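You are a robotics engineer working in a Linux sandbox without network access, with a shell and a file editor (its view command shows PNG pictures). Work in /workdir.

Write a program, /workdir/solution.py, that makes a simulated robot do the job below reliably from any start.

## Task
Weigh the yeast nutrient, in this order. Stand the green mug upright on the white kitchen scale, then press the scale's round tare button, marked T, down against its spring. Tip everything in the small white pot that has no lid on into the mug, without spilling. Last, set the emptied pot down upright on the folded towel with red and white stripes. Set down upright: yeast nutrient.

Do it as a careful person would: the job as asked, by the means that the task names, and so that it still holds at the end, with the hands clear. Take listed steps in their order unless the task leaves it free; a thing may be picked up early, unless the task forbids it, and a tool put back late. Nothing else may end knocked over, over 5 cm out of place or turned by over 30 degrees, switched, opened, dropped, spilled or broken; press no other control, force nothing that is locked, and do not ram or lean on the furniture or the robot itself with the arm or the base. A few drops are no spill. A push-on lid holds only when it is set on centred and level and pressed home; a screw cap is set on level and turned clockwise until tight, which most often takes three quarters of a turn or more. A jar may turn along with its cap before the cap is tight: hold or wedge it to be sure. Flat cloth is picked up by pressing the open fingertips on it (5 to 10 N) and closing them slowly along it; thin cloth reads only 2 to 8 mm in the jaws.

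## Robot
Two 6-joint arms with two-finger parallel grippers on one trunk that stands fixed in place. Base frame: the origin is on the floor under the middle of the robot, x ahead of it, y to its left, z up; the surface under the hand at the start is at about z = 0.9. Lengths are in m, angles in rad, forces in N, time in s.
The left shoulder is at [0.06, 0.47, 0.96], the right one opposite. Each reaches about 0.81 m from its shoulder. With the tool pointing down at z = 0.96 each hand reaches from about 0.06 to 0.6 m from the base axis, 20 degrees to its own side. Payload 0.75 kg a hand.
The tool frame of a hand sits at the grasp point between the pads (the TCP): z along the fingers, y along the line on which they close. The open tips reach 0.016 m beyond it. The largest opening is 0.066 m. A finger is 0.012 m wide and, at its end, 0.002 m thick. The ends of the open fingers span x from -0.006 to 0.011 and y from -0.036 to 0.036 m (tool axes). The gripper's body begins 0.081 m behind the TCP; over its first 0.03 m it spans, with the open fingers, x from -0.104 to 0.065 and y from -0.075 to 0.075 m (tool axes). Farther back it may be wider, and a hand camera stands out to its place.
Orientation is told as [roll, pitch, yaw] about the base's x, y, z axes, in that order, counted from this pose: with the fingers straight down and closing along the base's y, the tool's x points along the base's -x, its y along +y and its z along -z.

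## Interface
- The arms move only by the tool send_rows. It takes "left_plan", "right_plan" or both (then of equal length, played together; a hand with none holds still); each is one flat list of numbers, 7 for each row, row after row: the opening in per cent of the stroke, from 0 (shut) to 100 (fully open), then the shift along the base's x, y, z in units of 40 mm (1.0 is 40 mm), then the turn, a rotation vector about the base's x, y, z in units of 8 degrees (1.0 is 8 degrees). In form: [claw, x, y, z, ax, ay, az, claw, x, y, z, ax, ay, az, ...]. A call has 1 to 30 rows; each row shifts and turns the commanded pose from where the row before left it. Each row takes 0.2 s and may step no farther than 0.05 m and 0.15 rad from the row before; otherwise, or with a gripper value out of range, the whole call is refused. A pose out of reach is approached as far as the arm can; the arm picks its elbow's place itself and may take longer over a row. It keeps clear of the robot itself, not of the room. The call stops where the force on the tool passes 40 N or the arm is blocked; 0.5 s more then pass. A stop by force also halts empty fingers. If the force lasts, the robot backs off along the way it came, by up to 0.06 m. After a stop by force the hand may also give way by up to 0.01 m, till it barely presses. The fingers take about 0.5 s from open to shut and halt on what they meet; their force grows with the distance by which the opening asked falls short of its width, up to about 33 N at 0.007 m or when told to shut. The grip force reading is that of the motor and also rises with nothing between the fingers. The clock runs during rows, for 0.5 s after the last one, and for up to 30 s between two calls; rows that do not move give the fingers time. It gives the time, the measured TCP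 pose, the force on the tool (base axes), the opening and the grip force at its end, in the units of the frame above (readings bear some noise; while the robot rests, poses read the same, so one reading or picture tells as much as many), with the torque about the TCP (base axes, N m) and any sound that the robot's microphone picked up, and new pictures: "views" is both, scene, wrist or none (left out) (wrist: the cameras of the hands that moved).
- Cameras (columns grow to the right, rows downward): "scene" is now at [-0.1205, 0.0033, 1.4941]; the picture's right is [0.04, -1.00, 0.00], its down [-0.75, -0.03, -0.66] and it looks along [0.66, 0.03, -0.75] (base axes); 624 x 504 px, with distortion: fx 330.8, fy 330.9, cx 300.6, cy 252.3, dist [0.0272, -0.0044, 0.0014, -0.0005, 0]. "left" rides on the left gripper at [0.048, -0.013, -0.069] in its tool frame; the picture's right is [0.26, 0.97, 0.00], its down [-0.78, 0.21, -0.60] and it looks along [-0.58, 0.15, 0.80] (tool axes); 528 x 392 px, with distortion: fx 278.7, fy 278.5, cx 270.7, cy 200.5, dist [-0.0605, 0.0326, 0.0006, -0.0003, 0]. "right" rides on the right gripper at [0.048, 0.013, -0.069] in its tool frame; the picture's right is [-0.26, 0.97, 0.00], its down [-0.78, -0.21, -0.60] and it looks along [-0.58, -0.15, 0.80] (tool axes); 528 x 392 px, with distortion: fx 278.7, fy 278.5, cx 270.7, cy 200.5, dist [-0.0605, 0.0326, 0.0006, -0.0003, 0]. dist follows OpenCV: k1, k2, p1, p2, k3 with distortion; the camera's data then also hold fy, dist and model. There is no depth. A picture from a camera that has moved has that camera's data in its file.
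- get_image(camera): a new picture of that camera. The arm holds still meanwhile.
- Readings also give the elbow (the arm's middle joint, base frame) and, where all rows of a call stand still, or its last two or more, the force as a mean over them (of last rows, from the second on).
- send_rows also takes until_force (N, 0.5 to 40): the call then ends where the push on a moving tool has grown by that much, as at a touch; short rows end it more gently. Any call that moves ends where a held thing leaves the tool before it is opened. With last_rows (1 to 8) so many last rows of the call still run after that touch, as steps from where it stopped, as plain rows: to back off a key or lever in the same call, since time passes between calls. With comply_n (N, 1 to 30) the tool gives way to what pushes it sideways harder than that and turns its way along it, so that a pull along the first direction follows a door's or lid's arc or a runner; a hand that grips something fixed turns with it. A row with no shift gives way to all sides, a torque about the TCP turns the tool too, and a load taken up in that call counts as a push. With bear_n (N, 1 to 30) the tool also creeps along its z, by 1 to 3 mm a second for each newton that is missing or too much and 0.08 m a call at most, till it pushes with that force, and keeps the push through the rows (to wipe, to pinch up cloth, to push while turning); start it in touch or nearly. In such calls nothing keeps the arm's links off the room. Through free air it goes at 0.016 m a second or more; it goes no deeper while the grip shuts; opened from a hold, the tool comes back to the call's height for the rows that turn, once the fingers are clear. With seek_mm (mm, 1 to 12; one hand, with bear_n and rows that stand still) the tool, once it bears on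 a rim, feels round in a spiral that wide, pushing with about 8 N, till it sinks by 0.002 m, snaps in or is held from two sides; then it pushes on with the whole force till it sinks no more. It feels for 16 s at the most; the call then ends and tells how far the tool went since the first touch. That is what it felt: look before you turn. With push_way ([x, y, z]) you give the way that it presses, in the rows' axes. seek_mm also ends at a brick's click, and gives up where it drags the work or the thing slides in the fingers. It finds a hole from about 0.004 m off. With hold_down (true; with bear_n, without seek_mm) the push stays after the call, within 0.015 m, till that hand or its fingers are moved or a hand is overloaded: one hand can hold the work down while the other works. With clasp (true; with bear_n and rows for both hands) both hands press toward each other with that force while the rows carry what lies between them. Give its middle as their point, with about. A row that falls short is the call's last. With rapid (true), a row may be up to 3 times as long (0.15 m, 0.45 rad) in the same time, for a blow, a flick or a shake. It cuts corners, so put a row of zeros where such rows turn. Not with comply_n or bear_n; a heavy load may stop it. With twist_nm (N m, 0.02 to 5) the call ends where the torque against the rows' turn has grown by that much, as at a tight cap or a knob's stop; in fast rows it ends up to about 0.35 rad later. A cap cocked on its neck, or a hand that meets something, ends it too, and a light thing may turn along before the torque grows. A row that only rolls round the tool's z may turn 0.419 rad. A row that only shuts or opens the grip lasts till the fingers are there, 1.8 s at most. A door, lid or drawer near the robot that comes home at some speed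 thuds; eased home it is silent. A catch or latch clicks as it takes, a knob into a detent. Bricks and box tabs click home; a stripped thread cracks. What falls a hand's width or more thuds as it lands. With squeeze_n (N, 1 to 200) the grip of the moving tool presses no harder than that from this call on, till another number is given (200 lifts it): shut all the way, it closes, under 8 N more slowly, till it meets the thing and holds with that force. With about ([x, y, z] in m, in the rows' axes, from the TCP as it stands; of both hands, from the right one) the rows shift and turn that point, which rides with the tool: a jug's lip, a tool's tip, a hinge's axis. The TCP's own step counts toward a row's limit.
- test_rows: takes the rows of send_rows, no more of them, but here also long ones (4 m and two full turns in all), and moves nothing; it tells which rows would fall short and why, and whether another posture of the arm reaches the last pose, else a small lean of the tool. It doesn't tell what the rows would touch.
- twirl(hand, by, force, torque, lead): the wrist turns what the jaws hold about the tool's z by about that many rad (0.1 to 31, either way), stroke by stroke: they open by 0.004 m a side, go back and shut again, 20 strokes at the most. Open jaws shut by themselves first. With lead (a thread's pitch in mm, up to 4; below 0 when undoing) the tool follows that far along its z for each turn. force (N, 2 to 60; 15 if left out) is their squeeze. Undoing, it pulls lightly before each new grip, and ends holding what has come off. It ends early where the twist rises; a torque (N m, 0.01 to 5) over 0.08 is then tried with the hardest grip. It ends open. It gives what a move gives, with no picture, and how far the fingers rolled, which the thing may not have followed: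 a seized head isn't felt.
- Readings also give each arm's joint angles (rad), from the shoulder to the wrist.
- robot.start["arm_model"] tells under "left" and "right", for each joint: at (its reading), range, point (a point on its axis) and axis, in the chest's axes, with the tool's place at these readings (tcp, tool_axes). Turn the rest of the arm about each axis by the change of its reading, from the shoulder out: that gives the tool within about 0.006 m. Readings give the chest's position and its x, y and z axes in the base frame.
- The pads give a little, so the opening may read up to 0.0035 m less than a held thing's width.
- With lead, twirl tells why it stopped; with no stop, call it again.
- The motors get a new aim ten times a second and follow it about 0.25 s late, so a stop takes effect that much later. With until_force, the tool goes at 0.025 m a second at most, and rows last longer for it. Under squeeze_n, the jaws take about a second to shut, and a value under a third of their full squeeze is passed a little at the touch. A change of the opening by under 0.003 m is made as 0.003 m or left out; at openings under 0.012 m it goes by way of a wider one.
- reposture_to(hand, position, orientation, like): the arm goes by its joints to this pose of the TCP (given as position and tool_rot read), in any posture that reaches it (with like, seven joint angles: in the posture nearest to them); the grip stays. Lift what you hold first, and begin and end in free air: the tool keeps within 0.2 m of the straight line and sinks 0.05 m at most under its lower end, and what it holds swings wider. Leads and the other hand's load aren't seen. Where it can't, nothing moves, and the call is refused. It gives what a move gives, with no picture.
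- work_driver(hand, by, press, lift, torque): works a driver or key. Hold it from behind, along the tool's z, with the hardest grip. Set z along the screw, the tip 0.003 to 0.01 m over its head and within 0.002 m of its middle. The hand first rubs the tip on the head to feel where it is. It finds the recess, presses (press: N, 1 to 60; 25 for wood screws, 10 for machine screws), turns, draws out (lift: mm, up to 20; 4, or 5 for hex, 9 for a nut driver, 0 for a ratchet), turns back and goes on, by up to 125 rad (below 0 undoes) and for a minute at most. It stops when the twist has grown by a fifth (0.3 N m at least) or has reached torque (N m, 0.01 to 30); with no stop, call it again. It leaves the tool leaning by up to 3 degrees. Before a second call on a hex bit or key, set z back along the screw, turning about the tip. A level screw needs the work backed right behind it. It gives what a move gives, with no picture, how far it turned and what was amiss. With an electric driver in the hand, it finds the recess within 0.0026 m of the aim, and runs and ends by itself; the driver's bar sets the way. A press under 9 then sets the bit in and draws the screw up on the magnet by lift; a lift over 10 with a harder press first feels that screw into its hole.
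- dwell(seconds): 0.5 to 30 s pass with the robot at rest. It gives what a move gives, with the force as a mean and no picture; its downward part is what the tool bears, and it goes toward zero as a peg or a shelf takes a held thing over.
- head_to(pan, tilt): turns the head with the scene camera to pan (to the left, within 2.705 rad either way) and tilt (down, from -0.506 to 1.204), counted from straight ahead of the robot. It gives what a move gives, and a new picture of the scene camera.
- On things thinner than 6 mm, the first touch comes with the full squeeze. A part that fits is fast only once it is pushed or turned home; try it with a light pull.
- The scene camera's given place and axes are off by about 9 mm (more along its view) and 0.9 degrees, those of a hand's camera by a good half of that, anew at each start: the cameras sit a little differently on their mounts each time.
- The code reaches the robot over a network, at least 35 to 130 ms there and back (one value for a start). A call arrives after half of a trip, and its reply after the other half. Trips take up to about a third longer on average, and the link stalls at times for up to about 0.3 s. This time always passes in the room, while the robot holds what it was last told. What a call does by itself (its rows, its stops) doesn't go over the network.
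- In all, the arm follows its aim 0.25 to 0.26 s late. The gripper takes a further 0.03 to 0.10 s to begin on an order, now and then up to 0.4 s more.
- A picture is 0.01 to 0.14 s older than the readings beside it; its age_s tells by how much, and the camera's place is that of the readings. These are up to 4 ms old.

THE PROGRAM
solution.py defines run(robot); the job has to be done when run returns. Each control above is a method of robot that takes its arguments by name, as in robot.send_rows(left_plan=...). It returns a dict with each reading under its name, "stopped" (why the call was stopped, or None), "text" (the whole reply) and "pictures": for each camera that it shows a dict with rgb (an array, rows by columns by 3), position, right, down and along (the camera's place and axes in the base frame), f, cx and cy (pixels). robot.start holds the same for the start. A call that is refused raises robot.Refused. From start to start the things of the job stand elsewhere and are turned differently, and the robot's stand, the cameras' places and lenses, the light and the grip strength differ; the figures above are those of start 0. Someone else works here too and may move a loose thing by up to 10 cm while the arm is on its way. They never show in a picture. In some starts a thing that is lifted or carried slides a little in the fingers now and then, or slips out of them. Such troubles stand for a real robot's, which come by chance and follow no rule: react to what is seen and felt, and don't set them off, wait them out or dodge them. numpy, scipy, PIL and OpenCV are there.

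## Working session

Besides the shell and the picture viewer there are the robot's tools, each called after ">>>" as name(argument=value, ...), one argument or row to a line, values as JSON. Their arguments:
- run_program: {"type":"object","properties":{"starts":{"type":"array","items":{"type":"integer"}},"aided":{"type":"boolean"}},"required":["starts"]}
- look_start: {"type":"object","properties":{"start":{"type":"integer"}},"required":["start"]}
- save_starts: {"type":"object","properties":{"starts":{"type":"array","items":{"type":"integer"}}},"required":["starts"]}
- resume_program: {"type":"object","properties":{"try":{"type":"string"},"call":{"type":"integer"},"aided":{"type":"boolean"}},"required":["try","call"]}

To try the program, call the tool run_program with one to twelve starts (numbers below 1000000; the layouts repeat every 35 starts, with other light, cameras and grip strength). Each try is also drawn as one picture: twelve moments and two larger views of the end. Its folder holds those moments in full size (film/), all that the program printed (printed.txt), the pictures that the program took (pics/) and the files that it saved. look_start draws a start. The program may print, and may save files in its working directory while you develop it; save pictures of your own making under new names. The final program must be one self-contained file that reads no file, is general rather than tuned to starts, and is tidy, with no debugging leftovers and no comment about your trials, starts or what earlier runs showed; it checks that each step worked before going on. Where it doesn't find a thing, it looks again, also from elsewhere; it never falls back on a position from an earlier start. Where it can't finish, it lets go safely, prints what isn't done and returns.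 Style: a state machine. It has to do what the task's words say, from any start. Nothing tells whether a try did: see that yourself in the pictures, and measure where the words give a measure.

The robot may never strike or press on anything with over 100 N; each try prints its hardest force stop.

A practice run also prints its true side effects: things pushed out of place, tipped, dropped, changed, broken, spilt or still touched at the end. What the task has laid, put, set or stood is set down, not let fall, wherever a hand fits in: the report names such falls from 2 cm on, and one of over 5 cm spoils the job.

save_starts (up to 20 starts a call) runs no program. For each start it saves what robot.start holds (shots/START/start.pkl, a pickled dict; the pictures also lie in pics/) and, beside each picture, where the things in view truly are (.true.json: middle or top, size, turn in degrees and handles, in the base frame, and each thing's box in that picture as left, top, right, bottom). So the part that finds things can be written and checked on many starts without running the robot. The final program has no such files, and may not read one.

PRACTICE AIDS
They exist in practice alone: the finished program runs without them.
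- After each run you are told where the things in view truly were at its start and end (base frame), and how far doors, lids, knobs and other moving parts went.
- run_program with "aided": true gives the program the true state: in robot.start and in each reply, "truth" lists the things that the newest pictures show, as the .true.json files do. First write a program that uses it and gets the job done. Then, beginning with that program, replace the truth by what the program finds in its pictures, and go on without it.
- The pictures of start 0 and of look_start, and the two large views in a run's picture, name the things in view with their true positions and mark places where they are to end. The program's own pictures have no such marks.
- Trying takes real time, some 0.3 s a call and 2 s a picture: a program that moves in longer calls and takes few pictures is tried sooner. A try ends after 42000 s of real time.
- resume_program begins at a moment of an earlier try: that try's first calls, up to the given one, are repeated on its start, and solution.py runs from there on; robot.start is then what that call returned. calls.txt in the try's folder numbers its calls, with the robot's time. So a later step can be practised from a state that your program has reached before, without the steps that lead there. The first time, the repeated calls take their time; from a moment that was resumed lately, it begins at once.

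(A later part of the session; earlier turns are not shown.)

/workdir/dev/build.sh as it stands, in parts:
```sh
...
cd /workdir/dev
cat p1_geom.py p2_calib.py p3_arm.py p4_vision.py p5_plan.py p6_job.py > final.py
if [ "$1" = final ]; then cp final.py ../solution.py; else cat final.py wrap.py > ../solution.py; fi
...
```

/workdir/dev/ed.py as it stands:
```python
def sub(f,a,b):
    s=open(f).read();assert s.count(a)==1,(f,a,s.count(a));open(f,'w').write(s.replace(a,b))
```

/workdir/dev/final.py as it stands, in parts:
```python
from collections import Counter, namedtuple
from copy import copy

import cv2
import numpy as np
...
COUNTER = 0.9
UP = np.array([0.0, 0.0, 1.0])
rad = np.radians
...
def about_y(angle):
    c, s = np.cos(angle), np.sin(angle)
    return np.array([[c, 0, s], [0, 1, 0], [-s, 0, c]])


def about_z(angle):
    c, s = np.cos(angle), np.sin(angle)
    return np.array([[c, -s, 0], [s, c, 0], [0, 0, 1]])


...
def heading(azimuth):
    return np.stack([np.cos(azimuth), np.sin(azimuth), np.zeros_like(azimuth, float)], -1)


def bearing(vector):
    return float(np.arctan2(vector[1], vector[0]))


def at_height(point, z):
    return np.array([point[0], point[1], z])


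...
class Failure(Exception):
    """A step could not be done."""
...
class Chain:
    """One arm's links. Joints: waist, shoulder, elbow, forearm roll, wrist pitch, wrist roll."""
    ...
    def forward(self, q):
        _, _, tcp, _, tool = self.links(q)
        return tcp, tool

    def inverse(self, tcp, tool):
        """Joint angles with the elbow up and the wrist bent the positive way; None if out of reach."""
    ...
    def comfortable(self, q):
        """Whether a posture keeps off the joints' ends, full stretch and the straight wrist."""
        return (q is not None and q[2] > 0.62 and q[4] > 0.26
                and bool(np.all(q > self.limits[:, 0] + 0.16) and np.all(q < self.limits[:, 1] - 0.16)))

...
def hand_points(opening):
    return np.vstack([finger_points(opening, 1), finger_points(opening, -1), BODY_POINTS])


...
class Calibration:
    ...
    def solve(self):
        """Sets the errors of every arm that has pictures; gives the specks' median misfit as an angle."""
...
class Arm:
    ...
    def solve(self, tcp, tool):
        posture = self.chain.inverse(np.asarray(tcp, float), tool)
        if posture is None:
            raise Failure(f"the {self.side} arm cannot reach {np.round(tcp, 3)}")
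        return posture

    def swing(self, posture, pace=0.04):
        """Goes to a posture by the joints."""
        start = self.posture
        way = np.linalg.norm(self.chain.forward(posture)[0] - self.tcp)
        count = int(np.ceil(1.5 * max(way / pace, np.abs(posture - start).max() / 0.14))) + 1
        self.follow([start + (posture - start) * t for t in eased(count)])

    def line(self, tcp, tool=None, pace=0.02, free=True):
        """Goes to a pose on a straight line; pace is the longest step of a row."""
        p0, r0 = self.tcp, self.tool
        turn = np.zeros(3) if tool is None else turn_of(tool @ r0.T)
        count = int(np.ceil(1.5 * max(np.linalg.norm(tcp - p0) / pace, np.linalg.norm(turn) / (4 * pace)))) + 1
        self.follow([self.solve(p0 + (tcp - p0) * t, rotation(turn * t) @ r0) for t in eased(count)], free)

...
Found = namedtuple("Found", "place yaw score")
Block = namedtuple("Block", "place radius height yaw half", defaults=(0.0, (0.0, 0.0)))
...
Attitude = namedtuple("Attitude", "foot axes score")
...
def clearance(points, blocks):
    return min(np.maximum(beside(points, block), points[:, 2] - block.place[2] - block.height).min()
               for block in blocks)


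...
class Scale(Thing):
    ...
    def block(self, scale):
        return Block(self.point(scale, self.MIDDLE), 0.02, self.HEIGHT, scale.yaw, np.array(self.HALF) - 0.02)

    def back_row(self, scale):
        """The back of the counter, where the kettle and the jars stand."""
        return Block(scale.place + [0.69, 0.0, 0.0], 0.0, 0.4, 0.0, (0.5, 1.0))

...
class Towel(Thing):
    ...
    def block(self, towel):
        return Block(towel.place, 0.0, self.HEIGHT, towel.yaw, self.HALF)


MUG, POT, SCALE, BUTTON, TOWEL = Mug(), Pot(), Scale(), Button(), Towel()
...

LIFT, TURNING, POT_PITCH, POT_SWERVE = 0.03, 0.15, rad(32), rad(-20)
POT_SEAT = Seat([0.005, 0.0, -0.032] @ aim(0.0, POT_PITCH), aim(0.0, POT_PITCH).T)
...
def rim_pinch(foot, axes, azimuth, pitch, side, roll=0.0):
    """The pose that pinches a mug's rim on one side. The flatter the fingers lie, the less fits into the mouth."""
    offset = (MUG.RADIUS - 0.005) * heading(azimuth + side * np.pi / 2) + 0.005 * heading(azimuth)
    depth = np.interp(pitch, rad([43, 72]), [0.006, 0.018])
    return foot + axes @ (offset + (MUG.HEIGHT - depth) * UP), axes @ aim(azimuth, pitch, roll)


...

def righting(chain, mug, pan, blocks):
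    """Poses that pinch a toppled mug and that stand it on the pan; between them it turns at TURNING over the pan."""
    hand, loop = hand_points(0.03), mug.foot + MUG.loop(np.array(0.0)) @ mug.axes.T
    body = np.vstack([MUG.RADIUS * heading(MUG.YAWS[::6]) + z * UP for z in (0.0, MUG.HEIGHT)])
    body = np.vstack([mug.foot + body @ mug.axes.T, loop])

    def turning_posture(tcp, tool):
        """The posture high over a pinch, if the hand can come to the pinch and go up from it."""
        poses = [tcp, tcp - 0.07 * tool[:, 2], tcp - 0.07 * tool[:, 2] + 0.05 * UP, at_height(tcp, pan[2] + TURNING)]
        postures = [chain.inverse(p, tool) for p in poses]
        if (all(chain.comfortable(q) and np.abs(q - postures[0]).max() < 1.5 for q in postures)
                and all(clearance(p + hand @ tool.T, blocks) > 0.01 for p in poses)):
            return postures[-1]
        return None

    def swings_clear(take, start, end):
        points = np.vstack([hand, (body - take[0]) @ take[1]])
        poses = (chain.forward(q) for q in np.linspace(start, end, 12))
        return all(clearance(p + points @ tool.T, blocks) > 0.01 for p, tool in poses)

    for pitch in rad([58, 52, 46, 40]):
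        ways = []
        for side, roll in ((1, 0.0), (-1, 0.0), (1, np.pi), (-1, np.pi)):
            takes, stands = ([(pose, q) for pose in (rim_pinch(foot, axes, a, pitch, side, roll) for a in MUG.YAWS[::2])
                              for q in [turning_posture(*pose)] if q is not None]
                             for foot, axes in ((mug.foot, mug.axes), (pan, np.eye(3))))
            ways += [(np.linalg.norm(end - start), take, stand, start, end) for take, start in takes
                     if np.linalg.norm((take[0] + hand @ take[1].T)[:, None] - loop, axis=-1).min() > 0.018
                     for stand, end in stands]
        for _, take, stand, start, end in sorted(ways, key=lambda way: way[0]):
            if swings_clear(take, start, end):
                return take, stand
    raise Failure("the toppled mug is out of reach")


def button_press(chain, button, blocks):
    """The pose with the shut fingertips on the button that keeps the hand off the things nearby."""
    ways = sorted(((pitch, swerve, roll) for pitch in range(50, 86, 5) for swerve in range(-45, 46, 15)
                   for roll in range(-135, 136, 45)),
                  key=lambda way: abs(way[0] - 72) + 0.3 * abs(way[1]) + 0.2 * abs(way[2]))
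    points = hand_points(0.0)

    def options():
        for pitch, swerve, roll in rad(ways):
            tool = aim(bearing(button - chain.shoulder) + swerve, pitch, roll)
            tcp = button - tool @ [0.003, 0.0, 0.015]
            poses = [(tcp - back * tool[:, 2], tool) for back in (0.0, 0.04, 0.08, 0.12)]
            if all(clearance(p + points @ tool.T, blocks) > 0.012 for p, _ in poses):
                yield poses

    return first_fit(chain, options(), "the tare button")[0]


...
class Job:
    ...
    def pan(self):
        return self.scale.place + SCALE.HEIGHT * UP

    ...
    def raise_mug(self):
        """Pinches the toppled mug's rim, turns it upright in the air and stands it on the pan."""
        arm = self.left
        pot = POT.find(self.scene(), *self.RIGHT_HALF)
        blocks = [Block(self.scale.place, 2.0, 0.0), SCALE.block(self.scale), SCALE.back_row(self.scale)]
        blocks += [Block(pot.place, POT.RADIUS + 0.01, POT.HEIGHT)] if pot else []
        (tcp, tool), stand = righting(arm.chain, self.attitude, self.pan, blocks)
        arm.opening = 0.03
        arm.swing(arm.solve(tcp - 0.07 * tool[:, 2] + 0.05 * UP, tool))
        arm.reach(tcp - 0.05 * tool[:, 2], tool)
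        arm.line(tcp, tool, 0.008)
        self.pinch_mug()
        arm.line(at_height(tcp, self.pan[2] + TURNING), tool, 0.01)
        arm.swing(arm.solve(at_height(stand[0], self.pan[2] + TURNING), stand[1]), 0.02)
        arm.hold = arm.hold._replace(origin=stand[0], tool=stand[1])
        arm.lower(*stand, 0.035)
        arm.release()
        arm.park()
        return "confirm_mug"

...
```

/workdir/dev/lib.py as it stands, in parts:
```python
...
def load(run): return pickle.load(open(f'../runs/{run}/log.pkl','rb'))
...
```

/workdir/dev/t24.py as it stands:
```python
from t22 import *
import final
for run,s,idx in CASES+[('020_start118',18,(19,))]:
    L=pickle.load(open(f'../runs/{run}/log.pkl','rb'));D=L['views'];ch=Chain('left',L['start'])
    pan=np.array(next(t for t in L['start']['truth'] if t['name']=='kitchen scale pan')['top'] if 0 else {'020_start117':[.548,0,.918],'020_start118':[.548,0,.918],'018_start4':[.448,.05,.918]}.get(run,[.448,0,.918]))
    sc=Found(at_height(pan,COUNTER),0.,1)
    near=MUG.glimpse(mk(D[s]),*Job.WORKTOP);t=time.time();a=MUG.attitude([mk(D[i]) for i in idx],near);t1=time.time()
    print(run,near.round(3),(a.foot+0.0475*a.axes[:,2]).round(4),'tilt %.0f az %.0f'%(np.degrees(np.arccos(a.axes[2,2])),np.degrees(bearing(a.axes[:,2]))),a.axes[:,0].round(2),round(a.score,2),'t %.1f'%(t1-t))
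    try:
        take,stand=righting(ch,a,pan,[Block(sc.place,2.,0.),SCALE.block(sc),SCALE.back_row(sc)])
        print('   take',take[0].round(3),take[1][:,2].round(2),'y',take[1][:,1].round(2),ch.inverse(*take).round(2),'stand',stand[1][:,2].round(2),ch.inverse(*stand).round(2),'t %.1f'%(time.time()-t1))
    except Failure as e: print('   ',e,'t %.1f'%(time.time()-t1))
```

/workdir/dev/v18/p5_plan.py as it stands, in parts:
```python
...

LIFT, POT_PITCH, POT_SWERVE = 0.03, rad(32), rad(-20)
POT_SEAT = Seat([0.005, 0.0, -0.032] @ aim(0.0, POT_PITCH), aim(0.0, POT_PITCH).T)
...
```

>>> run_program(
  starts=[113,116,119,121,122,123],
  aided=true,
)

```text
start 113: the program ran to its end; ended at 202 s after 83 calls; force stops 0; side effects: none; picture: runs/021_start113/film.png
truly, at the start (base frame, m): mug middle [0.365, 0.191, 0.947], turned 145.0 degrees; kitchen scale pan top [0.448, 0.0, 0.918], turned -90.0 degrees; kitchen scale tare button middle [0.344, -0.055, 0.919], slid to -0.0 (shut 0.0, open 0.002); yeast nutrient pot middle [0.249, -0.125, 0.93], turned -86.0 degrees; folded tea towel middle [0.511, -0.239, 0.908], turned -180.0 degrees; tea towel middle [0.45, 0.432, 0.903], its own corners [[0.275, 0.534, 0.901], [0.278, 0.529, 0.903], [0.284, 0.531, 0.904], [0.289, 0.531, 0.906]], 26% lying open; induction plate heat dial middle [0.619, -0.55, 0.937], turned to 210.0 degrees (shut 210.0, open 0.0)
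truly, at the end (base frame, m): mug middle [0.457, -0.034, 0.965], turned -52.0 degrees; kitchen scale pan top [0.448, 0.0, 0.918], turned -90.0 degrees; kitchen scale tare button middle [0.344, -0.055, 0.919], slid to -0.0 (shut 0.0, open 0.002); yeast nutrient pot middle [0.249, -0.125, 0.93], turned -86.0 degrees; folded tea towel middle [0.511, -0.239, 0.908], turned -180.0 degrees; kitchen scale middle [0.43, 0.0, 0.909], turned -90.0 degrees; tea towel middle [0.45, 0.432, 0.903], its own corners [[0.275, 0.534, 0.901], [0.278, 0.529, 0.903], [0.284, 0.531, 0.904], [0.289, 0.531, 0.906]], 26% lying open; induction plate heat dial middle [0.619, -0.55, 0.937], turned to 210.0 degrees (shut 210.0, open 0.0); measuring jug middle [0.7, 0.315, 0.972], turned -90.0 degrees
truly, parts that move: kitchen scale tare button slides from 0 (shut) to 2 (open) mm: -0 at the start, -0 to -0 on the way, -0 at the end; induction plate heat dial turns from 210 (shut) to 0 (open) degrees: 210 at the start, 210 to 210 on the way, 210 at the end; kettle switch turns from 0 (shut) to 14 (open) degrees: 0 at the start, 0 to 0 on the way, 0 at the end; kettle lid turns from 0 (shut) to 82 (open) degrees: -0 at the start, -0 to -0 on the way, -0 at the end; narrow top drawer slides from 0 (shut) to 420 (open) mm: 0 at the start, 0 to 0 on the way, 0 at the end
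drop at 22 stand_mug: injected
tilt 89 [0.384, 0.186, 0.931]
EXC KeyError: 'mug stands'

start 116: the program ran to its end; ended at 268 s after 123 calls; force stops 0; side effects: none; picture: runs/021_start116/film.png
truly, at the start (base frame, m): mug middle [0.53, 0.163, 0.947], turned -98.0 degrees; kitchen scale pan top [0.448, 0.0, 0.918], turned -90.0 degrees; kitchen scale tare button middle [0.344, -0.055, 0.919], slid to -0.0 (shut 0.0, open 0.002); yeast nutrient pot middle [0.374, -0.259, 0.93], turned 77.0 degrees; folded tea towel middle [0.54, -0.21, 0.908], turned -90.0 degrees; tea towel middle [0.45, 0.432, 0.903], its own corners [[0.275, 0.534, 0.901], [0.278, 0.529, 0.903], [0.284, 0.531, 0.904], [0.289, 0.531, 0.906]], 26% lying open; induction plate heat dial middle [0.619, -0.55, 0.937], turned to 210.0 degrees (shut 210.0, open 0.0)
truly, at the end (base frame, m): mug middle [0.438, -0.015, 0.965], turned -115.0 degrees; kitchen scale pan top [0.448, 0.0, 0.918], turned -90.0 degrees; kitchen scale tare button middle [0.344, -0.055, 0.919], slid to -0.0 (shut 0.0, open 0.002); yeast nutrient pot middle [0.374, -0.259, 0.93], turned 77.0 degrees; folded tea towel middle [0.54, -0.21, 0.908], turned -90.0 degrees; kitchen scale middle [0.43, 0.0, 0.909], turned -90.0 degrees; tea towel middle [0.45, 0.432, 0.903], its own corners [[0.275, 0.534, 0.901], [0.278, 0.529, 0.903], [0.284, 0.531, 0.904], [0.289, 0.531, 0.906]], 26% lying open; induction plate heat dial middle [0.619, -0.55, 0.937], turned to 210.0 degrees (shut 210.0, open 0.0); measuring jug middle [0.7, 0.315, 0.972], turned -90.0 degrees
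truly, parts that move: kitchen scale tare button slides from 0 (shut) to 2 (open) mm: -0 at the start, -0 to -0 on the way, -0 at the end; induction plate heat dial turns from 210 (shut) to 0 (open) degrees: 210 at the start, 210 to 210 on the way, 210 at the end; kettle switch turns from 0 (shut) to 14 (open) degrees: 0 at the start, 0 to 0 on the way, 0 at the end; kettle lid turns from 0 (shut) to 82 (open) degrees: -0 at the start, -0 to -0 on the way, -0 at the end; narrow top drawer slides from 0 (shut) to 420 (open) mm: 0 at the start, 0 to 0 on the way, 0 at the end
drop at 29 stand_mug: injected
tilt 0 [0.54, 0.199, 0.947]
drop at 16 stand_mug: injected
tilt 0 [0.547, 0.196, 0.947]
EXC KeyError: 'mug stands'

start 119: the program ran to its end; ended at 296 s after 136 calls; force stops 0; side effects: none; picture: runs/021_start119/film.png
truly, at the start (base frame, m): mug middle [0.402, 0.192, 0.947], turned -75.0 degrees; kitchen scale pan top [0.448, 0.0, 0.918], turned -90.0 degrees; kitchen scale tare button middle [0.344, -0.055, 0.919], slid to -0.0 (shut 0.0, open 0.002); yeast nutrient pot middle [0.361, -0.182, 0.93], turned 117.0 degrees; folded tea towel middle [0.54, -0.21, 0.908], turned -90.0 degrees; tea towel middle [0.45, 0.432, 0.903], its own corners [[0.275, 0.534, 0.901], [0.278, 0.529, 0.903], [0.284, 0.531, 0.904], [0.289, 0.531, 0.906]], 26% lying open; induction plate heat dial middle [0.619, -0.55, 0.937], turned to 210.0 degrees (shut 210.0, open 0.0)
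truly, at the end (base frame, m): mug middle [0.453, -0.018, 0.965], turned -66.0 degrees; kitchen scale pan top [0.448, -0.001, 0.918], turned -90.0 degrees; kitchen scale tare button middle [0.344, -0.056, 0.919], slid to -0.0 (shut 0.0, open 0.002); yeast nutrient pot middle [0.361, -0.182, 0.93], turned 117.0 degrees; folded tea towel middle [0.54, -0.21, 0.908], turned -90.0 degrees; kitchen scale middle [0.43, -0.001, 0.909], turned -90.0 degrees; tea towel middle [0.45, 0.432, 0.903], its own corners [[0.275, 0.534, 0.901], [0.278, 0.529, 0.903], [0.284, 0.531, 0.904], [0.289, 0.531, 0.906]], 26% lying open; induction plate heat dial middle [0.619, -0.55, 0.937], turned to 210.0 degrees (shut 210.0, open 0.0); measuring jug middle [0.7, 0.315, 0.972], turned -90.0 degrees
truly, parts that move: kitchen scale tare button slides from 0 (shut) to 2 (open) mm: -0 at the start, -0 to -0 on the way, -0 at the end; induction plate heat dial turns from 210 (shut) to 0 (open) degrees: 210 at the start, 210 to 210 on the way, 210 at the end; kettle switch turns from 0 (shut) to 14 (open) degrees: 0 at the start, 0 to 0 on the way, 0 at the end; kettle lid turns from 0 (shut) to 82 (open) degrees: -0 at the start, -0 to -0 on the way, -0 at the end; narrow top drawer slides from 0 (shut) to 420 (open) mm: 0 at the start, 0 to 0 on the way, 0 at the end
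drop at 22 stand_mug: injected
tilt 19 [0.425, 0.106, 0.961]
raise_mug: the left arm stopped: stopped in row 17 (left hand): the held thing left the tool; the commanded pose is now the measured one
tilt 0 [0.409, 0.161, 0.947]
drop at 37 stand_mug: injected
tilt 0 [0.435, 0.132, 0.947]
EXC KeyError: 'mug stands'

start 121: the program ran to its end; ended at 266 s after 118 calls; force stops 0; side effects: none; picture: runs/021_start121/film.png
truly, at the start (base frame, m): mug middle [0.368, 0.246, 0.947], turned 179.0 degrees; kitchen scale pan top [0.448, 0.1, 0.918], turned -90.0 degrees; kitchen scale tare button middle [0.344, 0.045, 0.919], slid to -0.0 (shut 0.0, open 0.002); yeast nutrient pot middle [0.328, -0.197, 0.93], turned 61.0 degrees; folded tea towel middle [0.489, -0.169, 0.908], turned -166.0 degrees; tea towel middle [0.45, 0.532, 0.903], its own corners [[0.275, 0.634, 0.901], [0.278, 0.629, 0.903], [0.284, 0.631, 0.904], [0.289, 0.631, 0.906]], 26% lying open; induction plate heat dial middle [0.619, -0.45, 0.937], turned to 210.0 degrees (shut 210.0, open 0.0); measuring jug middle [0.7, 0.415, 0.972], turned -90.0 degrees
truly, at the end (base frame, m): mug middle [0.487, 0.078, 0.965], turned 1.0 degrees; kitchen scale pan top [0.448, 0.1, 0.918], turned -90.0 degrees; kitchen scale tare button middle [0.344, 0.045, 0.919], slid to -0.0 (shut 0.0, open 0.002); yeast nutrient pot middle [0.328, -0.197, 0.93], turned 61.0 degrees; folded tea towel middle [0.489, -0.169, 0.908], turned -166.0 degrees; kitchen scale middle [0.43, 0.1, 0.909], turned -90.0 degrees; tea towel middle [0.45, 0.532, 0.903], its own corners [[0.275, 0.634, 0.901], [0.278, 0.629, 0.903], [0.284, 0.631, 0.904], [0.289, 0.631, 0.906]], 26% lying open; induction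 plate heat dial middle [0.619, -0.45, 0.937], turned to 210.0 degrees (shut 210.0, open 0.0)
truly, parts that move: kitchen scale tare button slides from 0 (shut) to 2 (open) mm: -0 at the start, -0 to -0 on the way, -0 at the end; induction plate heat dial turns from 210 (shut) to 0 (open) degrees: 210 at the start, 210 to 210 on the way, 210 at the end; kettle switch turns from 0 (shut) to 14 (open) degrees: 0 at the start, 0 to 0 on the way, 0 at the end; kettle lid turns from 0 (shut) to 82 (open) degrees: -0 at the start, -0 to -0 on the way, -0 at the end; narrow top drawer slides from 0 (shut) to 420 (open) mm: 0 at the start, 0 to 0 on the way, 0 at the end
drop at 18 stand_mug: injected
tilt 0 [0.376, 0.237, 0.947]
drop at 20 stand_mug: injected
clearing the hands: the left arm stopped: stopped in row 7 (left hand): the held thing left the tool; the commanded pose is now the measured one
tilt 89 [0.361, 0.276, 0.931]
EXC KeyError: 'mug stands'

start 122: the program ran to its end; ended at 271 s after 126 calls; force stops 4, the hardest at 40 N; side effects: none; picture: runs/021_start122/film.png
truly, at the start (base frame, m): mug middle [0.479, 0.167, 0.947], turned -149.0 degrees; kitchen scale pan top [0.498, 0.0, 0.918], turned -90.0 degrees; kitchen scale tare button middle [0.394, -0.055, 0.919], slid to -0.0 (shut 0.0, open 0.002); yeast nutrient pot middle [0.4, -0.203, 0.93], turned -54.0 degrees; folded tea towel middle [0.608, -0.206, 0.908], turned -4.0 degrees; tea towel middle [0.5, 0.432, 0.903], its own corners [[0.325, 0.534, 0.901], [0.328, 0.529, 0.903], [0.334, 0.531, 0.904], [0.339, 0.531, 0.906]], 26% lying open; induction plate heat dial middle [0.669, -0.55, 0.937], turned to 210.0 degrees (shut 210.0, open 0.0)
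truly, at the end (base frame, m): mug middle [0.483, -0.006, 0.965], turned -156.0 degrees; kitchen scale pan top [0.498, 0.0, 0.918], turned -90.0 degrees; kitchen scale tare button middle [0.394, -0.055, 0.919], slid to -0.0 (shut 0.0, open 0.002); yeast nutrient pot middle [0.4, -0.203, 0.93], turned -54.0 degrees; folded tea towel middle [0.608, -0.206, 0.908], turned -4.0 degrees; kitchen scale middle [0.48, 0.0, 0.909], turned -90.0 degrees; tea towel middle [0.5, 0.432, 0.903], its own corners [[0.325, 0.534, 0.901], [0.328, 0.529, 0.903], [0.334, 0.531, 0.904], [0.339, 0.531, 0.906]], 26% lying open; induction plate heat dial middle [0.669, -0.55, 0.937], turned to 210.0 degrees (shut 210.0, open 0.0)
truly, parts that move: kitchen scale tare button slides from 0 (shut) to 2 (open) mm: -0 at the start, -0 to -0 on the way, -0 at the end; induction plate heat dial turns from 210 (shut) to 0 (open) degrees: 210 at the start, 210 to 210 on the way, 210 at the end; kettle switch turns from 0 (shut) to 14 (open) degrees: 0 at the start, 0 to 0 on the way, 0 at the end; narrow top drawer slides from 0 (shut) to 420 (open) mm: 0 at the start, 0 to 0 on the way, 0 at the end; kettle lid turns from 0 (shut) to 82 (open) degrees: -0 at the start, -0 to -0 on the way, -0 at the end
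take_mug: the green mug has gone from its place
drop at 25 stand_mug: injected
tilt 18 [0.434, 0.118, 0.957]
raise_mug: the left arm stopped: stopped in row 4 (left hand): the force on the tool passed its limit at 40 N (the readings are from after the stop); the commanded pose is now the measured one
clearing the hands: the left arm stopped: stopped in row 4 (left hand): the force on the tool passed its limit at 40 N (the readings are from after the stop); the commanded pose is now the measured one
clearing the hands: the left arm stopped: stopped in row 4 (left hand): the force on the tool passed its limit at 40 N (the readings are from after the stop); the commanded pose is now the measured one
clearing the hands: the left arm stopped: stopped in row 4 (left hand): the force on the tool passed its limit at 40 N (the readings are from after the stop); the commanded pose is now the measured one
tilt 0 [0.5, -0.012, 0.965]
EXC KeyError: 'mug stands'

start 123: the program ran to its end; ended at 266 s after 119 calls; force stops 0; side effects: none; picture: runs/021_start123/film.png
truly, at the start (base frame, m): mug middle [0.53, 0.27, 0.947], turned 118.0 degrees; kitchen scale pan top [0.498, 0.05, 0.918], turned -90.0 degrees; kitchen scale tare button middle [0.394, -0.005, 0.919], slid to -0.0 (shut 0.0, open 0.002); yeast nutrient pot middle [0.308, -0.025, 0.93], turned 170.0 degrees; folded tea towel middle [0.477, -0.175, 0.908], turned -162.0 degrees; tea towel middle [0.5, 0.482, 0.903], its own corners [[0.325, 0.584, 0.901], [0.328, 0.579, 0.903], [0.334, 0.581, 0.904], [0.339, 0.581, 0.906]], 26% lying open; induction plate heat dial middle [0.669, -0.5, 0.937], turned to 210.0 degrees (shut 210.0, open 0.0)
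truly, at the end (base frame, m): mug middle [0.511, 0.045, 0.965], turned -33.0 degrees; kitchen scale tare button middle [0.394, -0.005, 0.919], slid to -0.0 (shut 0.0, open 0.002); yeast nutrient pot middle [0.308, -0.025, 0.93], turned 170.0 degrees; folded tea towel middle [0.477, -0.175, 0.908], turned -162.0 degrees; kitchen scale middle [0.48, 0.05, 0.909], turned -90.0 degrees; tea towel middle [0.5, 0.482, 0.903], its own corners [[0.325, 0.584, 0.901], [0.328, 0.579, 0.903], [0.334, 0.581, 0.904], [0.339, 0.581, 0.906]], 26% lying open; induction plate heat dial middle [0.669, -0.5, 0.937], turned to 210.0 degrees (shut 210.0, open 0.0)
truly, parts that move: kitchen scale tare button slides from 0 (shut) to 2 (open) mm: -0 at the start, -0 to -0 on the way, -0 at the end; induction plate heat dial turns from 210 (shut) to 0 (open) degrees: 210 at the start, 210 to 210 on the way, 210 at the end; kettle switch turns from 0 (shut) to 14 (open) degrees: 0 at the start, 0 to 0 on the way, 0 at the end; narrow top drawer slides from 0 (shut) to 420 (open) mm: 0 at the start, 0 to 0 on the way, 0 at the end; kettle lid turns from 0 (shut) to 82 (open) degrees: -0 at the start, -0 to -0 on the way, -0 at the end
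drop at 23 stand_mug: injected
clearing the hands: the left arm stopped: stopped in row 4 (left hand): the held thing left the tool; the commanded pose is now the measured one
tilt 89 [0.54, 0.225, 0.931]
confirm_mug: the mug doesn't stand on the middle of the pan
tilt 0 [0.499, 0.003, 0.965]
EXC KeyError: 'mug stands'
```

```bash
cd /workdir/runs; for r in 021_start113 021_start122; do echo == $r; sed -n '/attitude/,/== confirm_mug\|== find_mug/p' $r/trace.txt | grep -v "send_rows STOP" | cut -c1-165 | head -34; done
```

```text
== 021_start113
    attitude [0.4   0.19  0.948] mid [0.402  0.19   0.9395] tilt 90 az 103 handle [-0.85 -0.19 -0.5 ] score 0.90
== raise_mug #57 t=132.5
    find open white pot v23s [ 0.251 -0.128  0.9  ] yaw 0 d [-209.   22.] score 0.88/0.24
  #61 t=145.7 l line [0.4183 0.2732 0.961 ] err [-0.  -0.8 -1.3] rot 0.4 F [1.6, 1.5, 5.2] w 0.0299 q [ 0.11  0.1   2.14  1.24  1.02 -2.08]
  #62 t=148.8 l line [0.4275 0.2319 0.9345] err [ 0.4 -0.8 -1.3] rot 0.2 F [-9.4, 4.6, 3.3] w 0.0299 q [ 0.23  0.2   2.11  1.36  0.91 -2.13]
    hold l #63 w 0.0088 gf 33.1
  #64 t=156.2 l line [0.4275 0.2319 1.068 ] err [ 1.6  1.4 -0.7] rot 0.8 F [1.5, -1.5, -12.1] w 0.0057 q [ 0.22 -0.02  1.89  1.06  1.06 -1.64]
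  #67 t=168.9 l line [ 0.42   -0.009   1.0358] err [ 0.7 -0.9  0.5] rot 0.6 F [23.6, -25.1, 5.2] w 0.0055 q [0.82 0.62 0.83 0.36 1.3  2.34]
    hold l #67 w 0.0055 gf 32.8
  #68 t=170.5 l line [ 0.42   -0.009   1.0298] err [-0.  -1.   0.3] rot 0.1 F [23.2, -25.3, 4.3] w 0.0055 q [0.82 0.61 0.87 0.37 1.27 2.32]
    hold l #68 w 0.0055 gf 33.1
  #69 t=172.1 l line [ 0.42   -0.009   1.0258] err [-0.5 -0.6  1. ] rot 0.1 F [22.4, -24.4, 2.8] w 0.0055 q [0.82 0.6  0.89 0.37 1.26 2.32]
    hold l #69 w 0.0055 gf 33.2
  #70 t=173.6 l line [ 0.42   -0.009   1.0218] err [0.6 0.1 0.4] rot 0.4 F [22.5, -23.9, 3.1] w 0.0055 q [0.81 0.6  0.91 0.37 1.24 2.31]
    hold l #70 w 0.0055 gf 33.2
  #71 t=175.2 l line [ 0.42   -0.009   1.0178] err [0.4 0.7 0.4] rot 0.6 F [22.5, -23.0, 3.1] w 0.0055 q [0.81 0.6  0.92 0.37 1.23 2.31]
    hold l #71 w 0.0055 gf 32.8
  #72 t=176.8 l line [ 0.42   -0.009   1.0138] err [1.1 0.4 1.5] rot 0.4 F [20.5, -21.0, 2.4] w 0.0055 q [0.81 0.6  0.94 0.37 1.22 2.3 ]
    hold l #72 w 0.0055 gf 33.2
  #73 t=178.4 l line [ 0.42   -0.009   1.0098] err [1.3 0.4 3.4] rot 0.6 F [19.6, -20.0, 1.8] w 0.0055 q [0.81 0.6  0.95 0.38 1.21 2.3 ]
    hold l #73 w 0.0055 gf 32.5
  #74 t=180.1 l line [ 0.42   -0.009   1.0058] err [ 1.3 -0.2 -1.4] rot 0.3 F [5.8, -6.3, 7.6] w 0.0055 q [0.81 0.6  0.96 0.38 1.2  2.29]
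    hold l #74 w 0.0055 gf 32.6
  #75 t=181.5 l line [ 0.42   -0.009   1.0018] err [1.2 0.1 3.4] rot 0.5 F [22.0, -22.0, 2.6] w 0.0055 q [0.81 0.6  0.97 0.38 1.19 2.29]
    hold l #75 w 0.0055 gf 33.1
  #76 t=183.3 l line [ 0.42   -0.009   0.9978] err [0.5 0.1 6.6] rot 0.5 F [18.9, -20.8, 5.2] w 0.0055 q [0.81 0.59 0.99 0.39 1.18 2.28]
  #79 t=189.4 l line [0.42   0.026  1.0598] err [-0.6 -0.2  1.5] rot 0.0 F [4.6, -4.4, -5.1] w 0.0286 q [0.77 0.48 0.98 0.39 1.29 2.28]
  #80 t=191.2 l line [0.4194 0.0258 1.1   ] err [-0.4  0.2 -0.2] rot 0.0 F [-18.2, 17.9, -12.8] w 0.0286 q [0.77 0.52 0.79 0.37 1.44 2.34]
== confirm_mug #81 t=197.5
== 021_start122
    attitude [0.405 0.145 0.948] mid [0.431  0.157  0.9485] tilt 1 az -106 handle [-0.82 -0.57 -0.01] score 0.81
== take_mug #45 t=113.5
    find green mug v21l [0.4315 0.1565 0.9   ] yaw 0 d [4.  7.5] score 0.69/0.20
    shown green mug v22 0.58
  #51 t=125.8 l line [0.4284 0.1976 1.0207] err [-0.1 -0.7 -2.2] rot 0.6 F [-11.4, 8.8, -3.2] w 0.03 q [ 0.65 -0.04  1.91 -0.14  0.64  0.26]
    find green mug v23l [0.432  0.1555 0.9   ] yaw 0 d [ 0.5 -1. ] score 0.67/0.32
  #53 t=129.3 l line [0.4534 0.1824 0.9857] err [-0.8  1.  -1.3] rot 0.5 F [-12.5, 8.0, -1.7] w 0.03 q [ 0.64  0.08  1.88 -0.16  0.55  0.28]
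    shown green mug v24 0.48
    hold l #55 w 0.0082 gf 21.0
  #56 t=135.2 l line [0.4532 0.1828 1.0335] err [0.4 0.5 0. ] rot 0.0 F [-0.3, -0.5, -13.6] w 0.0082 q [ 0.64  0.03  1.77 -0.1   0.69  0.22]
    hold l #56 w 0.0082 gf 21.0
== stand_mug #56 t=135.2
  #59 t=140.8 l line [0.5166 0.0218 1.0337] err [-37.9  95.    4.7] rot 4.4 F [-11.2, 10.3, -5.4] w 0.0 q [ 0.71  0.22  1.5  -0.11  0.76  0.24]
  FAIL injected
== clear_hands #59 t=140.8
  #62 t=146.6 l line [0.4442 0.1393 1.0887] err [-0.6 -0.5  2.9] rot 0.0 F [12.6, -9.9, 2.4] w 0.0281 q [ 0.73  0.07  1.54 -0.11  0.88  0.25]
  #63 t=148.0 l line [0.4436 0.1388 1.1   ] err [-0.2  0.2 -1. ] rot 0.0 F [-1.0, 1.5, -10.1] w 0.0281 q [ 0.73  0.06  1.52 -0.11  0.91  0.25]
== find_mug #65 t=152.0
    attitude [0.44  0.105 0.948] mid [0.451  0.12   0.9555] tilt 17 az 88 handle [-0.91 -0.4   0.13] score 0.76
== raise_mug #72 t=166.6
    find open white pot v30s [ 0.394  -0.2115  0.9   ] yaw 0 d [-66.  -61.5] score 0.82/0.35
  #75 t=175.0 l line [0.4359 0.1806 1.0178] err [2.  0.7 1.6] rot 0.3 F [2.7, -2.3, 7.4] w 0.03 q [ 0.65 -0.03  1.94 -0.12  0.48  0.64]
  #76 t=176.4 l line [0.4359 0.1806 1.0178] err [ 0.9 -0.2  1.3] rot 0.4 F [13.2, -9.3, 2.7] w 0.03 q [ 0.66 -0.03  1.95 -0.12  0.47  0.63]
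  #77 t=179.6 l line [0.4652 0.1611 0.9823] err [-0.7  0.1 -2.9] rot 0.4 F [-12.6, 9.4, -0.4] w 0.03 q [ 0.65  0.13  1.88 -0.15  0.39  0.66]
    hold l #78 w 0.0077 gf 21.0
  #79 t=185.8 l line [0.4652 0.1611 1.068 ] err [-0.7  0.3 -1.3] rot 0.6 F [0.4, 0.5, -13.3] w 0.0065 q [ 0.65  0.04  1.69 -0.07  0.66  0.56]
  #81 t=190.7 l line [0.5213 0.0159 1.0383] err [-2.2  1.6 25.9] rot 0.8 F [-24.2, 26.1, -15.1] w 0.0062 q [ 0.81  0.68  0.66 -0.18  1.2   0.33]
  FAIL the left arm stopped: stopped in row 4 (left hand): the force on the tool passed its limit at 40 N (the readings are from after the stop); the commanded pose 
== clear_hands #81 t=190.7
  #82 t=191.9 l line [0.5192 0.0176 1.0642] err [ 0.3 -0.4 -0.4] rot 0.0 F [-0.6, 0.0, 1.3] w 0.0062 q [ 0.81  0.68  0.66 -0.18  1.2   0.33]
  #83 t=193.4 l line [0.5213 0.0159 1.0639] err [ 0.5 -3.  -7.6] rot 0.6 F [-17.9, 18.7, -9.9] w 0.0062 q [ 0.81  0.7   0.65 -0.18  1.19  0.34]
  #84 t=194.7 l line [0.5213 0.0159 1.0483] err [ 1.1 -0.4  4. ] rot 0.8 F [-22.2, 25.0, -15.1] w 0.006 q [ 0.81  0.69  0.69 -0.18  1.17  0.34]
  #85 t=195.9 l line [0.5224 0.0155 1.0522] err [ 0.1 -0.  -0.7] rot 0.0 F [-21.3, 22.2, -15.1] w 0.006 q [ 0.81  0.69  0.69 -0.18  1.17  0.34]
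  #86 t=197.6 l line [0.5213 0.0159 1.0515] err [-0.5 -3.  -5.8] rot 1.0 F [-7.8, 8.3, -6.5] w 0.006 q [ 0.81  0.69  0.71 -0.18  1.15  0.34]
```

```bash
cd /workdir/runs; for r in 021_start119 021_start121 021_start123; do echo == $r; grep attitude $r/trace.txt;  sed -n '/== raise_mug/,/== confirm_mug\|== find_mug/p' $r/trace.txt | grep -v "send_rows STOP" | sed 's/ q \[.*//' | cut -c1-135 | head -19; done
```

```text
== 021_start119
    attitude [0.415 0.11  0.948] mid [0.427  0.118  0.9555] tilt 19 az 92 handle [ 0.17 -0.93  0.32] score 0.63
    attitude [0.375 0.16  0.948] mid [0.405  0.171  0.9435] tilt 1 az -20 handle [ 0.5  -0.87 -0.02] score 0.73
    attitude [0.395 0.13  0.948] mid [0.426  0.139  0.9475] tilt 0 az 120 handle [ 0.71 -0.71  0.01] score 0.71
== raise_mug #60 t=140.6
    find open white pot v23s [ 0.368  -0.1975  0.9   ] yaw 0 d [-92.  -47.5] score 0.86/0.20
  #63 t=148.4 l line [0.3907 0.1606 1.0227] err [-0.1 -0.8 -0.4] rot 0.3 F [-0.1, -2.6, 6.8] w 0.03
  #64 t=151.6 l line [0.4142 0.1596 0.9786] err [0.8 0.8 0.9] rot 0.3 F [2.4, -3.2, 7.1] w 0.03
    hold l #65 w 0.006 gf 33.0
  #66 t=158.1 l line [0.4142 0.1596 1.068 ] err [0.3 0.  4.8] rot 1.1 F [2.5, -3.3, 3.6] w 0.0
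  FAIL the left arm stopped: stopped in row 17 (left hand): the held thing left the tool; the commanded pose is now the measured one
== clear_hands #66 t=158.1
  #69 t=164.0 l line [0.3836 0.1624 1.1293] err [-0.3  2.3 -0.9] rot 0.0 F [-1.3, 4.6, -9.7] w 0.028
== find_mug #71 t=168.6
== 021_start121
    attitude [0.37  0.23  0.948] mid [0.393  0.244  0.9475] tilt 1 az -86 handle [-0.98 -0.17 -0.  ] score 0.73
    attitude [0.365 0.285 0.948] mid [0.374  0.285  0.9405] tilt 89 az 111 handle [-0.81 -0.3  -0.5 ] score 0.89
== raise_mug #91 t=195.2
    find open white pot v33s [ 0.332  -0.2005  0.9   ] yaw 0 d [-128.   -50.5] score 0.82/0.06
  #95 t=209.2 l line [0.3747 0.3678 0.9687] err [ 0.1  0.2 -1.3] rot 0.3 F [-0.3, 2.6, 6.3] w 0.03
  #96 t=212.4 l line [0.3938 0.3301 0.942 ] err [ 0.7  0.3 -1.1] rot 0.2 F [-11.0, 2.5, 3.5] w 0.03
    hold l #97 w 0.009 gf 30.3
  #98 t=219.6 l line [0.3938 0.3301 1.068 ] err [-0.3 -0.2 -0.9] rot 0.8 F [2.4, -1.9, -12.2] w 0.005
  #101 t=229.3 l line [0.4383 0.0691 1.0358] err [ 0.  -1.5  2.2] rot 0.7 F [14.8, -19.2, 3.2] w 0.0049
    hold l #101 w 0.0049 gf 30.9
  #102 t=231.1 l line [0.4383 0.0691 1.0298] err [0.2 0.3 1.4] rot 0.3 F [15.2, -18.5, 1.9] w 0.0049
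    hold l #102 w 0.0049 gf 31.1
  #103 t=232.6 l line [0.4383 0.0691 1.0258] err [-0.  -0.5  0.1] rot 0.2 F [1.4, -2.4, 5.5] w 0.0049
    hold l #103 w 0.0049 gf 30.7
  #104 t=234.2 l line [0.4383 0.0691 1.0218] err [-0.1 -0.1 -0.6] rot 0.5 F [3.4, -2.6, 3.9] w 0.0049
    hold l #104 w 0.0049 gf 31.2
  #105 t=235.8 l line [0.4383 0.0691 1.0178] err [ 0.4 -0.3 -0.5] rot 0.5 F [-0.1, 0.6, 1.5] w 0.0049
    hold l #105 w 0.0049 gf 30.9
  #106 t=237.3 l line [0.4383 0.0691 1.0138] err [-0.1  0.  -0.1] rot 0.3 F [15.3, -18.8, -0.1] w 0.0049
    hold l #106 w 0.0049 gf 31.1
  #107 t=238.9 l line [0.4383 0.0691 1.0098] err [ 0.2  0.1 -0.5] rot 0.3 F [1.6, -3.1, 4.1] w 0.0049
== 021_start123
    attitude [0.565 0.235 0.948] mid [0.552  0.222  0.9375] tilt 88 az 69 handle [-0.81  0.32 -0.5 ] score 0.90
    attitude [0.48  0.01  0.948] mid [0.483  0.013  0.9665] tilt 2 az 120 handle [ 0.82 -0.57  0.03] score 0.66
== raise_mug #57 t=131.6
    find open white pot v23s [ 0.301  -0.0295  0.9   ] yaw 0 d [-159.   120.5] score 0.92/0.03
  #61 t=145.8 l line [0.5847 0.2897 0.9844] err [ 0.4  0.2 -0. ] rot 0.2 F [4.9, 1.0, 6.2] w 0.03
  #62 t=149.0 l line [0.5933 0.2489 0.9567] err [-0.3  0.4  0.8] rot 0.4 F [-12.3, 2.3, 2.6] w 0.03
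    hold l #63 w 0.009 gf 32.8
  #64 t=155.7 l line [0.5933 0.2489 1.068 ] err [ 0.2  0.1 -4.4] rot 0.6 F [0.5, 0.2, -13.1] w 0.0055
  #67 t=168.8 l line [0.4646 0.048  1.0408] err [ 0.8 -1.1  0.2] rot 0.9 F [30.4, -17.6, 4.2] w 0.0055
    hold l #67 w 0.0055 gf 32.7
  #68 t=170.4 l line [0.4646 0.048  1.0348] err [-0.4  0.6 -1. ] rot 0.7 F [27.8, -19.0, 2.9] w 0.0055
    hold l #68 w 0.0055 gf 33.3
  #69 t=171.8 l line [0.4646 0.048  1.0308] err [ 0.9  0.6 -4. ] rot 0.7 F [7.6, -4.6, 5.3] w 0.0055
    hold l #69 w 0.0055 gf 33.1
  #70 t=173.1 l line [0.4646 0.048  1.0268] err [1.5 1.1 0.9] rot 0.2 F [19.2, -12.3, -0.7] w 0.0055
    hold l #70 w 0.0055 gf 32.7
  #71 t=174.7 l line [0.4646 0.048  1.0228] err [ 0.6  0.4 -0.2] rot 0.2 F [27.7, -17.3, 1.4] w 0.0055
    hold l #71 w 0.0055 gf 32.6
  #72 t=176.3 l line [0.4646 0.048  1.0188] err [ 0.1  0.6 -1. ] rot 0.2 F [27.0, -16.6, 2.6] w 0.0055
    hold l #72 w 0.0055 gf 33.0
  #73 t=177.6 l line [0.4646 0.048  1.0148] err [-0.4  0.8  2.8] rot 0.2 F [23.2, -13.6, -0.3] w 0.0055
```

```bash
cd /workdir/dev; cat > e16.py <<'EOF'
from ed import sub
s=open('p5_plan.py').read()
a=s.index('def righting(');b=s.index('def button_press(')
s=s[:a]+'''def righting(chain, mug, pan, blocks):
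    """Poses that pinch a toppled mug, lift it, hold it upright over the pan and stand it there.

    A mug that is lifted on its side swings toward the line of the fingers, so it is stood with steeper ones.
    """
    lean, spot = np.hypot(*mug.axes[:2, 2]), pan - 0.015 * heading(bearing(pan - chain.shoulder))
    hand, loop = hand_points(0.03), mug.foot + MUG.loop(np.array(0.0)) @ mug.axes.T
    wall = np.vstack([MUG.RADIUS * heading(MUG.YAWS[::6]) + z * UP for z in (0.0, MUG.HEIGHT)])
    body = np.vstack([mug.foot + wall @ mug.axes.T, loop])

    def pinches(foot, axes, *way):
        """Pinches all round the rim that the hand can come to, each with the posture that lifts it."""
        for azimuth in MUG.YAWS[::2]:
            tcp, tool = rim_pinch(foot, axes, azimuth, *way)
            back = tcp - 0.07 * tool[:, 2]
            stops = [tcp, back, back + 0.05 * UP, at_height(tcp, pan[2] + 0.12 + 0.03 * lean)]
            postures = [chain.inverse(stop, tool) for stop in stops]
            if (all(chain.comfortable(q) and np.abs(q - postures[0]).max() < 1.5 for q in postures)
                    and all(clearance(stop + hand @ tool.T, blocks) > 0.01 for stop in stops)
                    and np.linalg.norm((tcp + hand @ tool.T)[:, None] - loop, axis=-1).min() > 0.018):
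                yield (tcp, tool), postures[-1]

    ways = []
    for pitch, side, roll in product(rad([58, 52, 46, 40]), (1, -1), (0.0, np.pi)):
        for (take, start), (stand, end) in product(pinches(mug.foot, mug.axes, pitch, side, roll),
                                                   pinches(spot, np.eye(3), pitch + rad(15) * lean, side, roll)):
            cost = np.linalg.norm(end - start) - 3 * pitch + 15 * max(0.0, 0.92 - min(start[2], end[2]))
            ways.append((cost, take, start, end, stand))
    for _, take, start, end, stand in sorted(ways, key=lambda way: way[0]):
        points = np.vstack([hand, (body - take[0]) @ take[1]])
        poses = [chain.forward(q) for q in np.linspace(start, end, 12)]
        if all(clearance(tcp + points @ tool.T, blocks) > 0.01 for tcp, tool in poses):
            return take, poses[0], poses[-1], stand
    raise Failure("the toppled mug is out of reach")


'''+s[b:]
open('p5_plan.py','w').write(s)
sub('p5_plan.py','LIFT, TURNING, POT_PITCH, POT_SWERVE = 0.03, 0.15, rad(32), rad(-20)','LIFT, POT_PITCH, POT_SWERVE = 0.03, rad(32), rad(-20)')
sub('p1_geom.py','from copy import copy\n','from copy import copy\nfrom itertools import product\n')
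sub('p6_job.py','(tcp, tool), stand = righting(','(tcp, tool), lifted, upright, stand = righting(')
sub('p6_job.py','''        arm.line(at_height(tcp, self.pan[2] + TURNING), tool, 0.01)
        arm.swing(arm.solve(at_height(stand[0], self.pan[2] + TURNING), stand[1]), 0.02)
''','''        arm.line(*lifted, 0.01)
        arm.swing(arm.solve(*upright), 0.02)
''')
EOF
python3 e16.py; ./build.sh; sed -i 's/take,stand=righting/take,_,up,stand=righting/; s/ch.inverse(\*stand).round(2)/ch.inverse(*up).round(2)/' t24.py; python3 t24.py | grep -v "^0"; cat > t25.py <<'EOF'
import pickle
from final import *
S=pickle.load(open('../shots/0/start.pkl','rb'));ch=Chain('left',S)
for sx,sy in((0.448,0),(0.548,0),(0.448,0.1),(0.498,0)):
  sc=Found(np.array([sx,sy,COUNTER]),0.,1);pan=sc.place+0.018*UP;B=[Block(sc.place,2.,0.),SCALE.block(sc),SCALE.back_row(sc)]
  for tilt,dx,dy,z in((90,-0.06,0.18,.939),(90,0.05,0.17,.939),(20,0,0.12,.956)):
    o=[]
    for d in (45,70,90,120):
      for h in(60,-60):
        ax=about_z(rad(d))@about_y(rad(tilt))@about_z(rad(h));a=Attitude(np.array([sx+dx,sy+dy,z])-0.0475*ax[:,2],ax,1)
        try: t,l,u,s=righting(ch,a,pan,B);o.append('%2.0f/%2.0f/%.2f'%(np.degrees(np.arcsin(-t[1][:,2]@ax[:,2])),np.degrees(np.arcsin(-s[1][2,2])),min(ch.inverse(*u)[2],ch.inverse(*l)[2])))
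        except Failure: o.append('    --    ')
    print(sx,sy,tilt,dx,' '.join(o))
EOF
python3 t25.py
```

```text
1407 final.py
   take [0.542 0.189 0.952] [ 0.19 -0.71 -0.68] y [ 0.82 -0.27  0.5 ] [ 0.3   0.47  1.49  0.91  0.91 -2.24] stand [ 0.44 -0.37 -0.82] [ 0.99  0.51  0.93 -0.18  1.11 -2.82] t 0.2
    the toppled mug is out of reach t 0.1
   take [0.439 0.239 0.947] [ 0.35 -0.58 -0.74] y [-0.93 -0.13 -0.34] [0.36 0.06 2.08 0.89 0.57 1.28] stand [ 0.44 -0.37 -0.82] [ 0.99  0.51  0.93 -0.18  1.12  0.32] t 0.2
    the toppled mug is out of reach t 0.1
   take [0.408 0.228 0.931] [ 0.09 -0.63 -0.77] y [-0.98  0.06 -0.17] [0.34 0.13 2.02 0.85 0.83 1.25] stand [ 0.54 -0.2  -0.82] [ 0.93  0.45  1.03 -0.35  1.16  0.64] t 0.2
   take [0.46  0.146 0.983] [ 0.67  0.52 -0.53] y [0.59 0.05 0.8 ] [ 1.01  0.59  1.28 -1.01  1.5  -0.02] stand [ 0.35 -0.2  -0.92] [ 0.8   0.43  1.01 -0.11  1.32  0.29] t 0.2
    the toppled mug is out of reach t 0.1
0.448 0 90 -0.06 40/55/1.00 40/55/1.00 40/55/0.93 40/55/0.93 40/55/0.93 40/55/0.97 40/55/0.97 40/55/0.97
0.448 0 90 0.05     --         --     40/55/0.93 40/55/0.97 40/55/0.93 40/55/0.97 40/55/0.97 40/55/0.97
0.448 0 20 0 52/57/0.95 52/57/1.00 52/57/1.05 52/57/0.92 52/57/1.00 52/57/0.92 52/57/0.92 52/57/0.92
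0.548 0 90 -0.06     --         --         --         --         --         --         --         --    
0.548 0 90 0.05     --         --         --         --         --         --         --         --    
0.548 0 20 0 40/45/0.88 40/45/0.88 40/45/0.88 40/45/0.88 40/45/0.88 40/45/0.88 40/45/0.88 40/45/0.88
0.448 0.1 90 -0.06 52/67/1.10 52/67/1.10 58/73/0.94 58/73/1.06 58/73/0.94 58/73/1.06 58/73/0.94 58/73/1.06
0.448 0.1 90 0.05     --         --     46/61/1.24 58/73/1.06 58/73/0.94 58/73/1.02 58/73/0.94 58/73/1.06
0.448 0.1 20 0 58/63/1.14 58/63/1.22 58/63/1.04 58/63/1.22 58/63/1.32 58/63/1.14 58/63/1.22 58/63/1.04
0.498 0 90 -0.06 40/55/0.78 40/55/0.78 40/55/0.78 40/55/0.78 40/55/0.78 40/55/0.78 40/55/0.78 40/55/0.78
0.498 0 90 0.05     --         --     40/55/0.77 40/55/0.78 40/55/0.78 40/55/0.78 40/55/0.78 40/55/0.78
0.498 0 20 0 46/51/0.96 46/51/0.97 46/51/0.97 46/51/0.97 46/51/0.97 46/51/0.97 40/45/0.94 40/45/0.94
```

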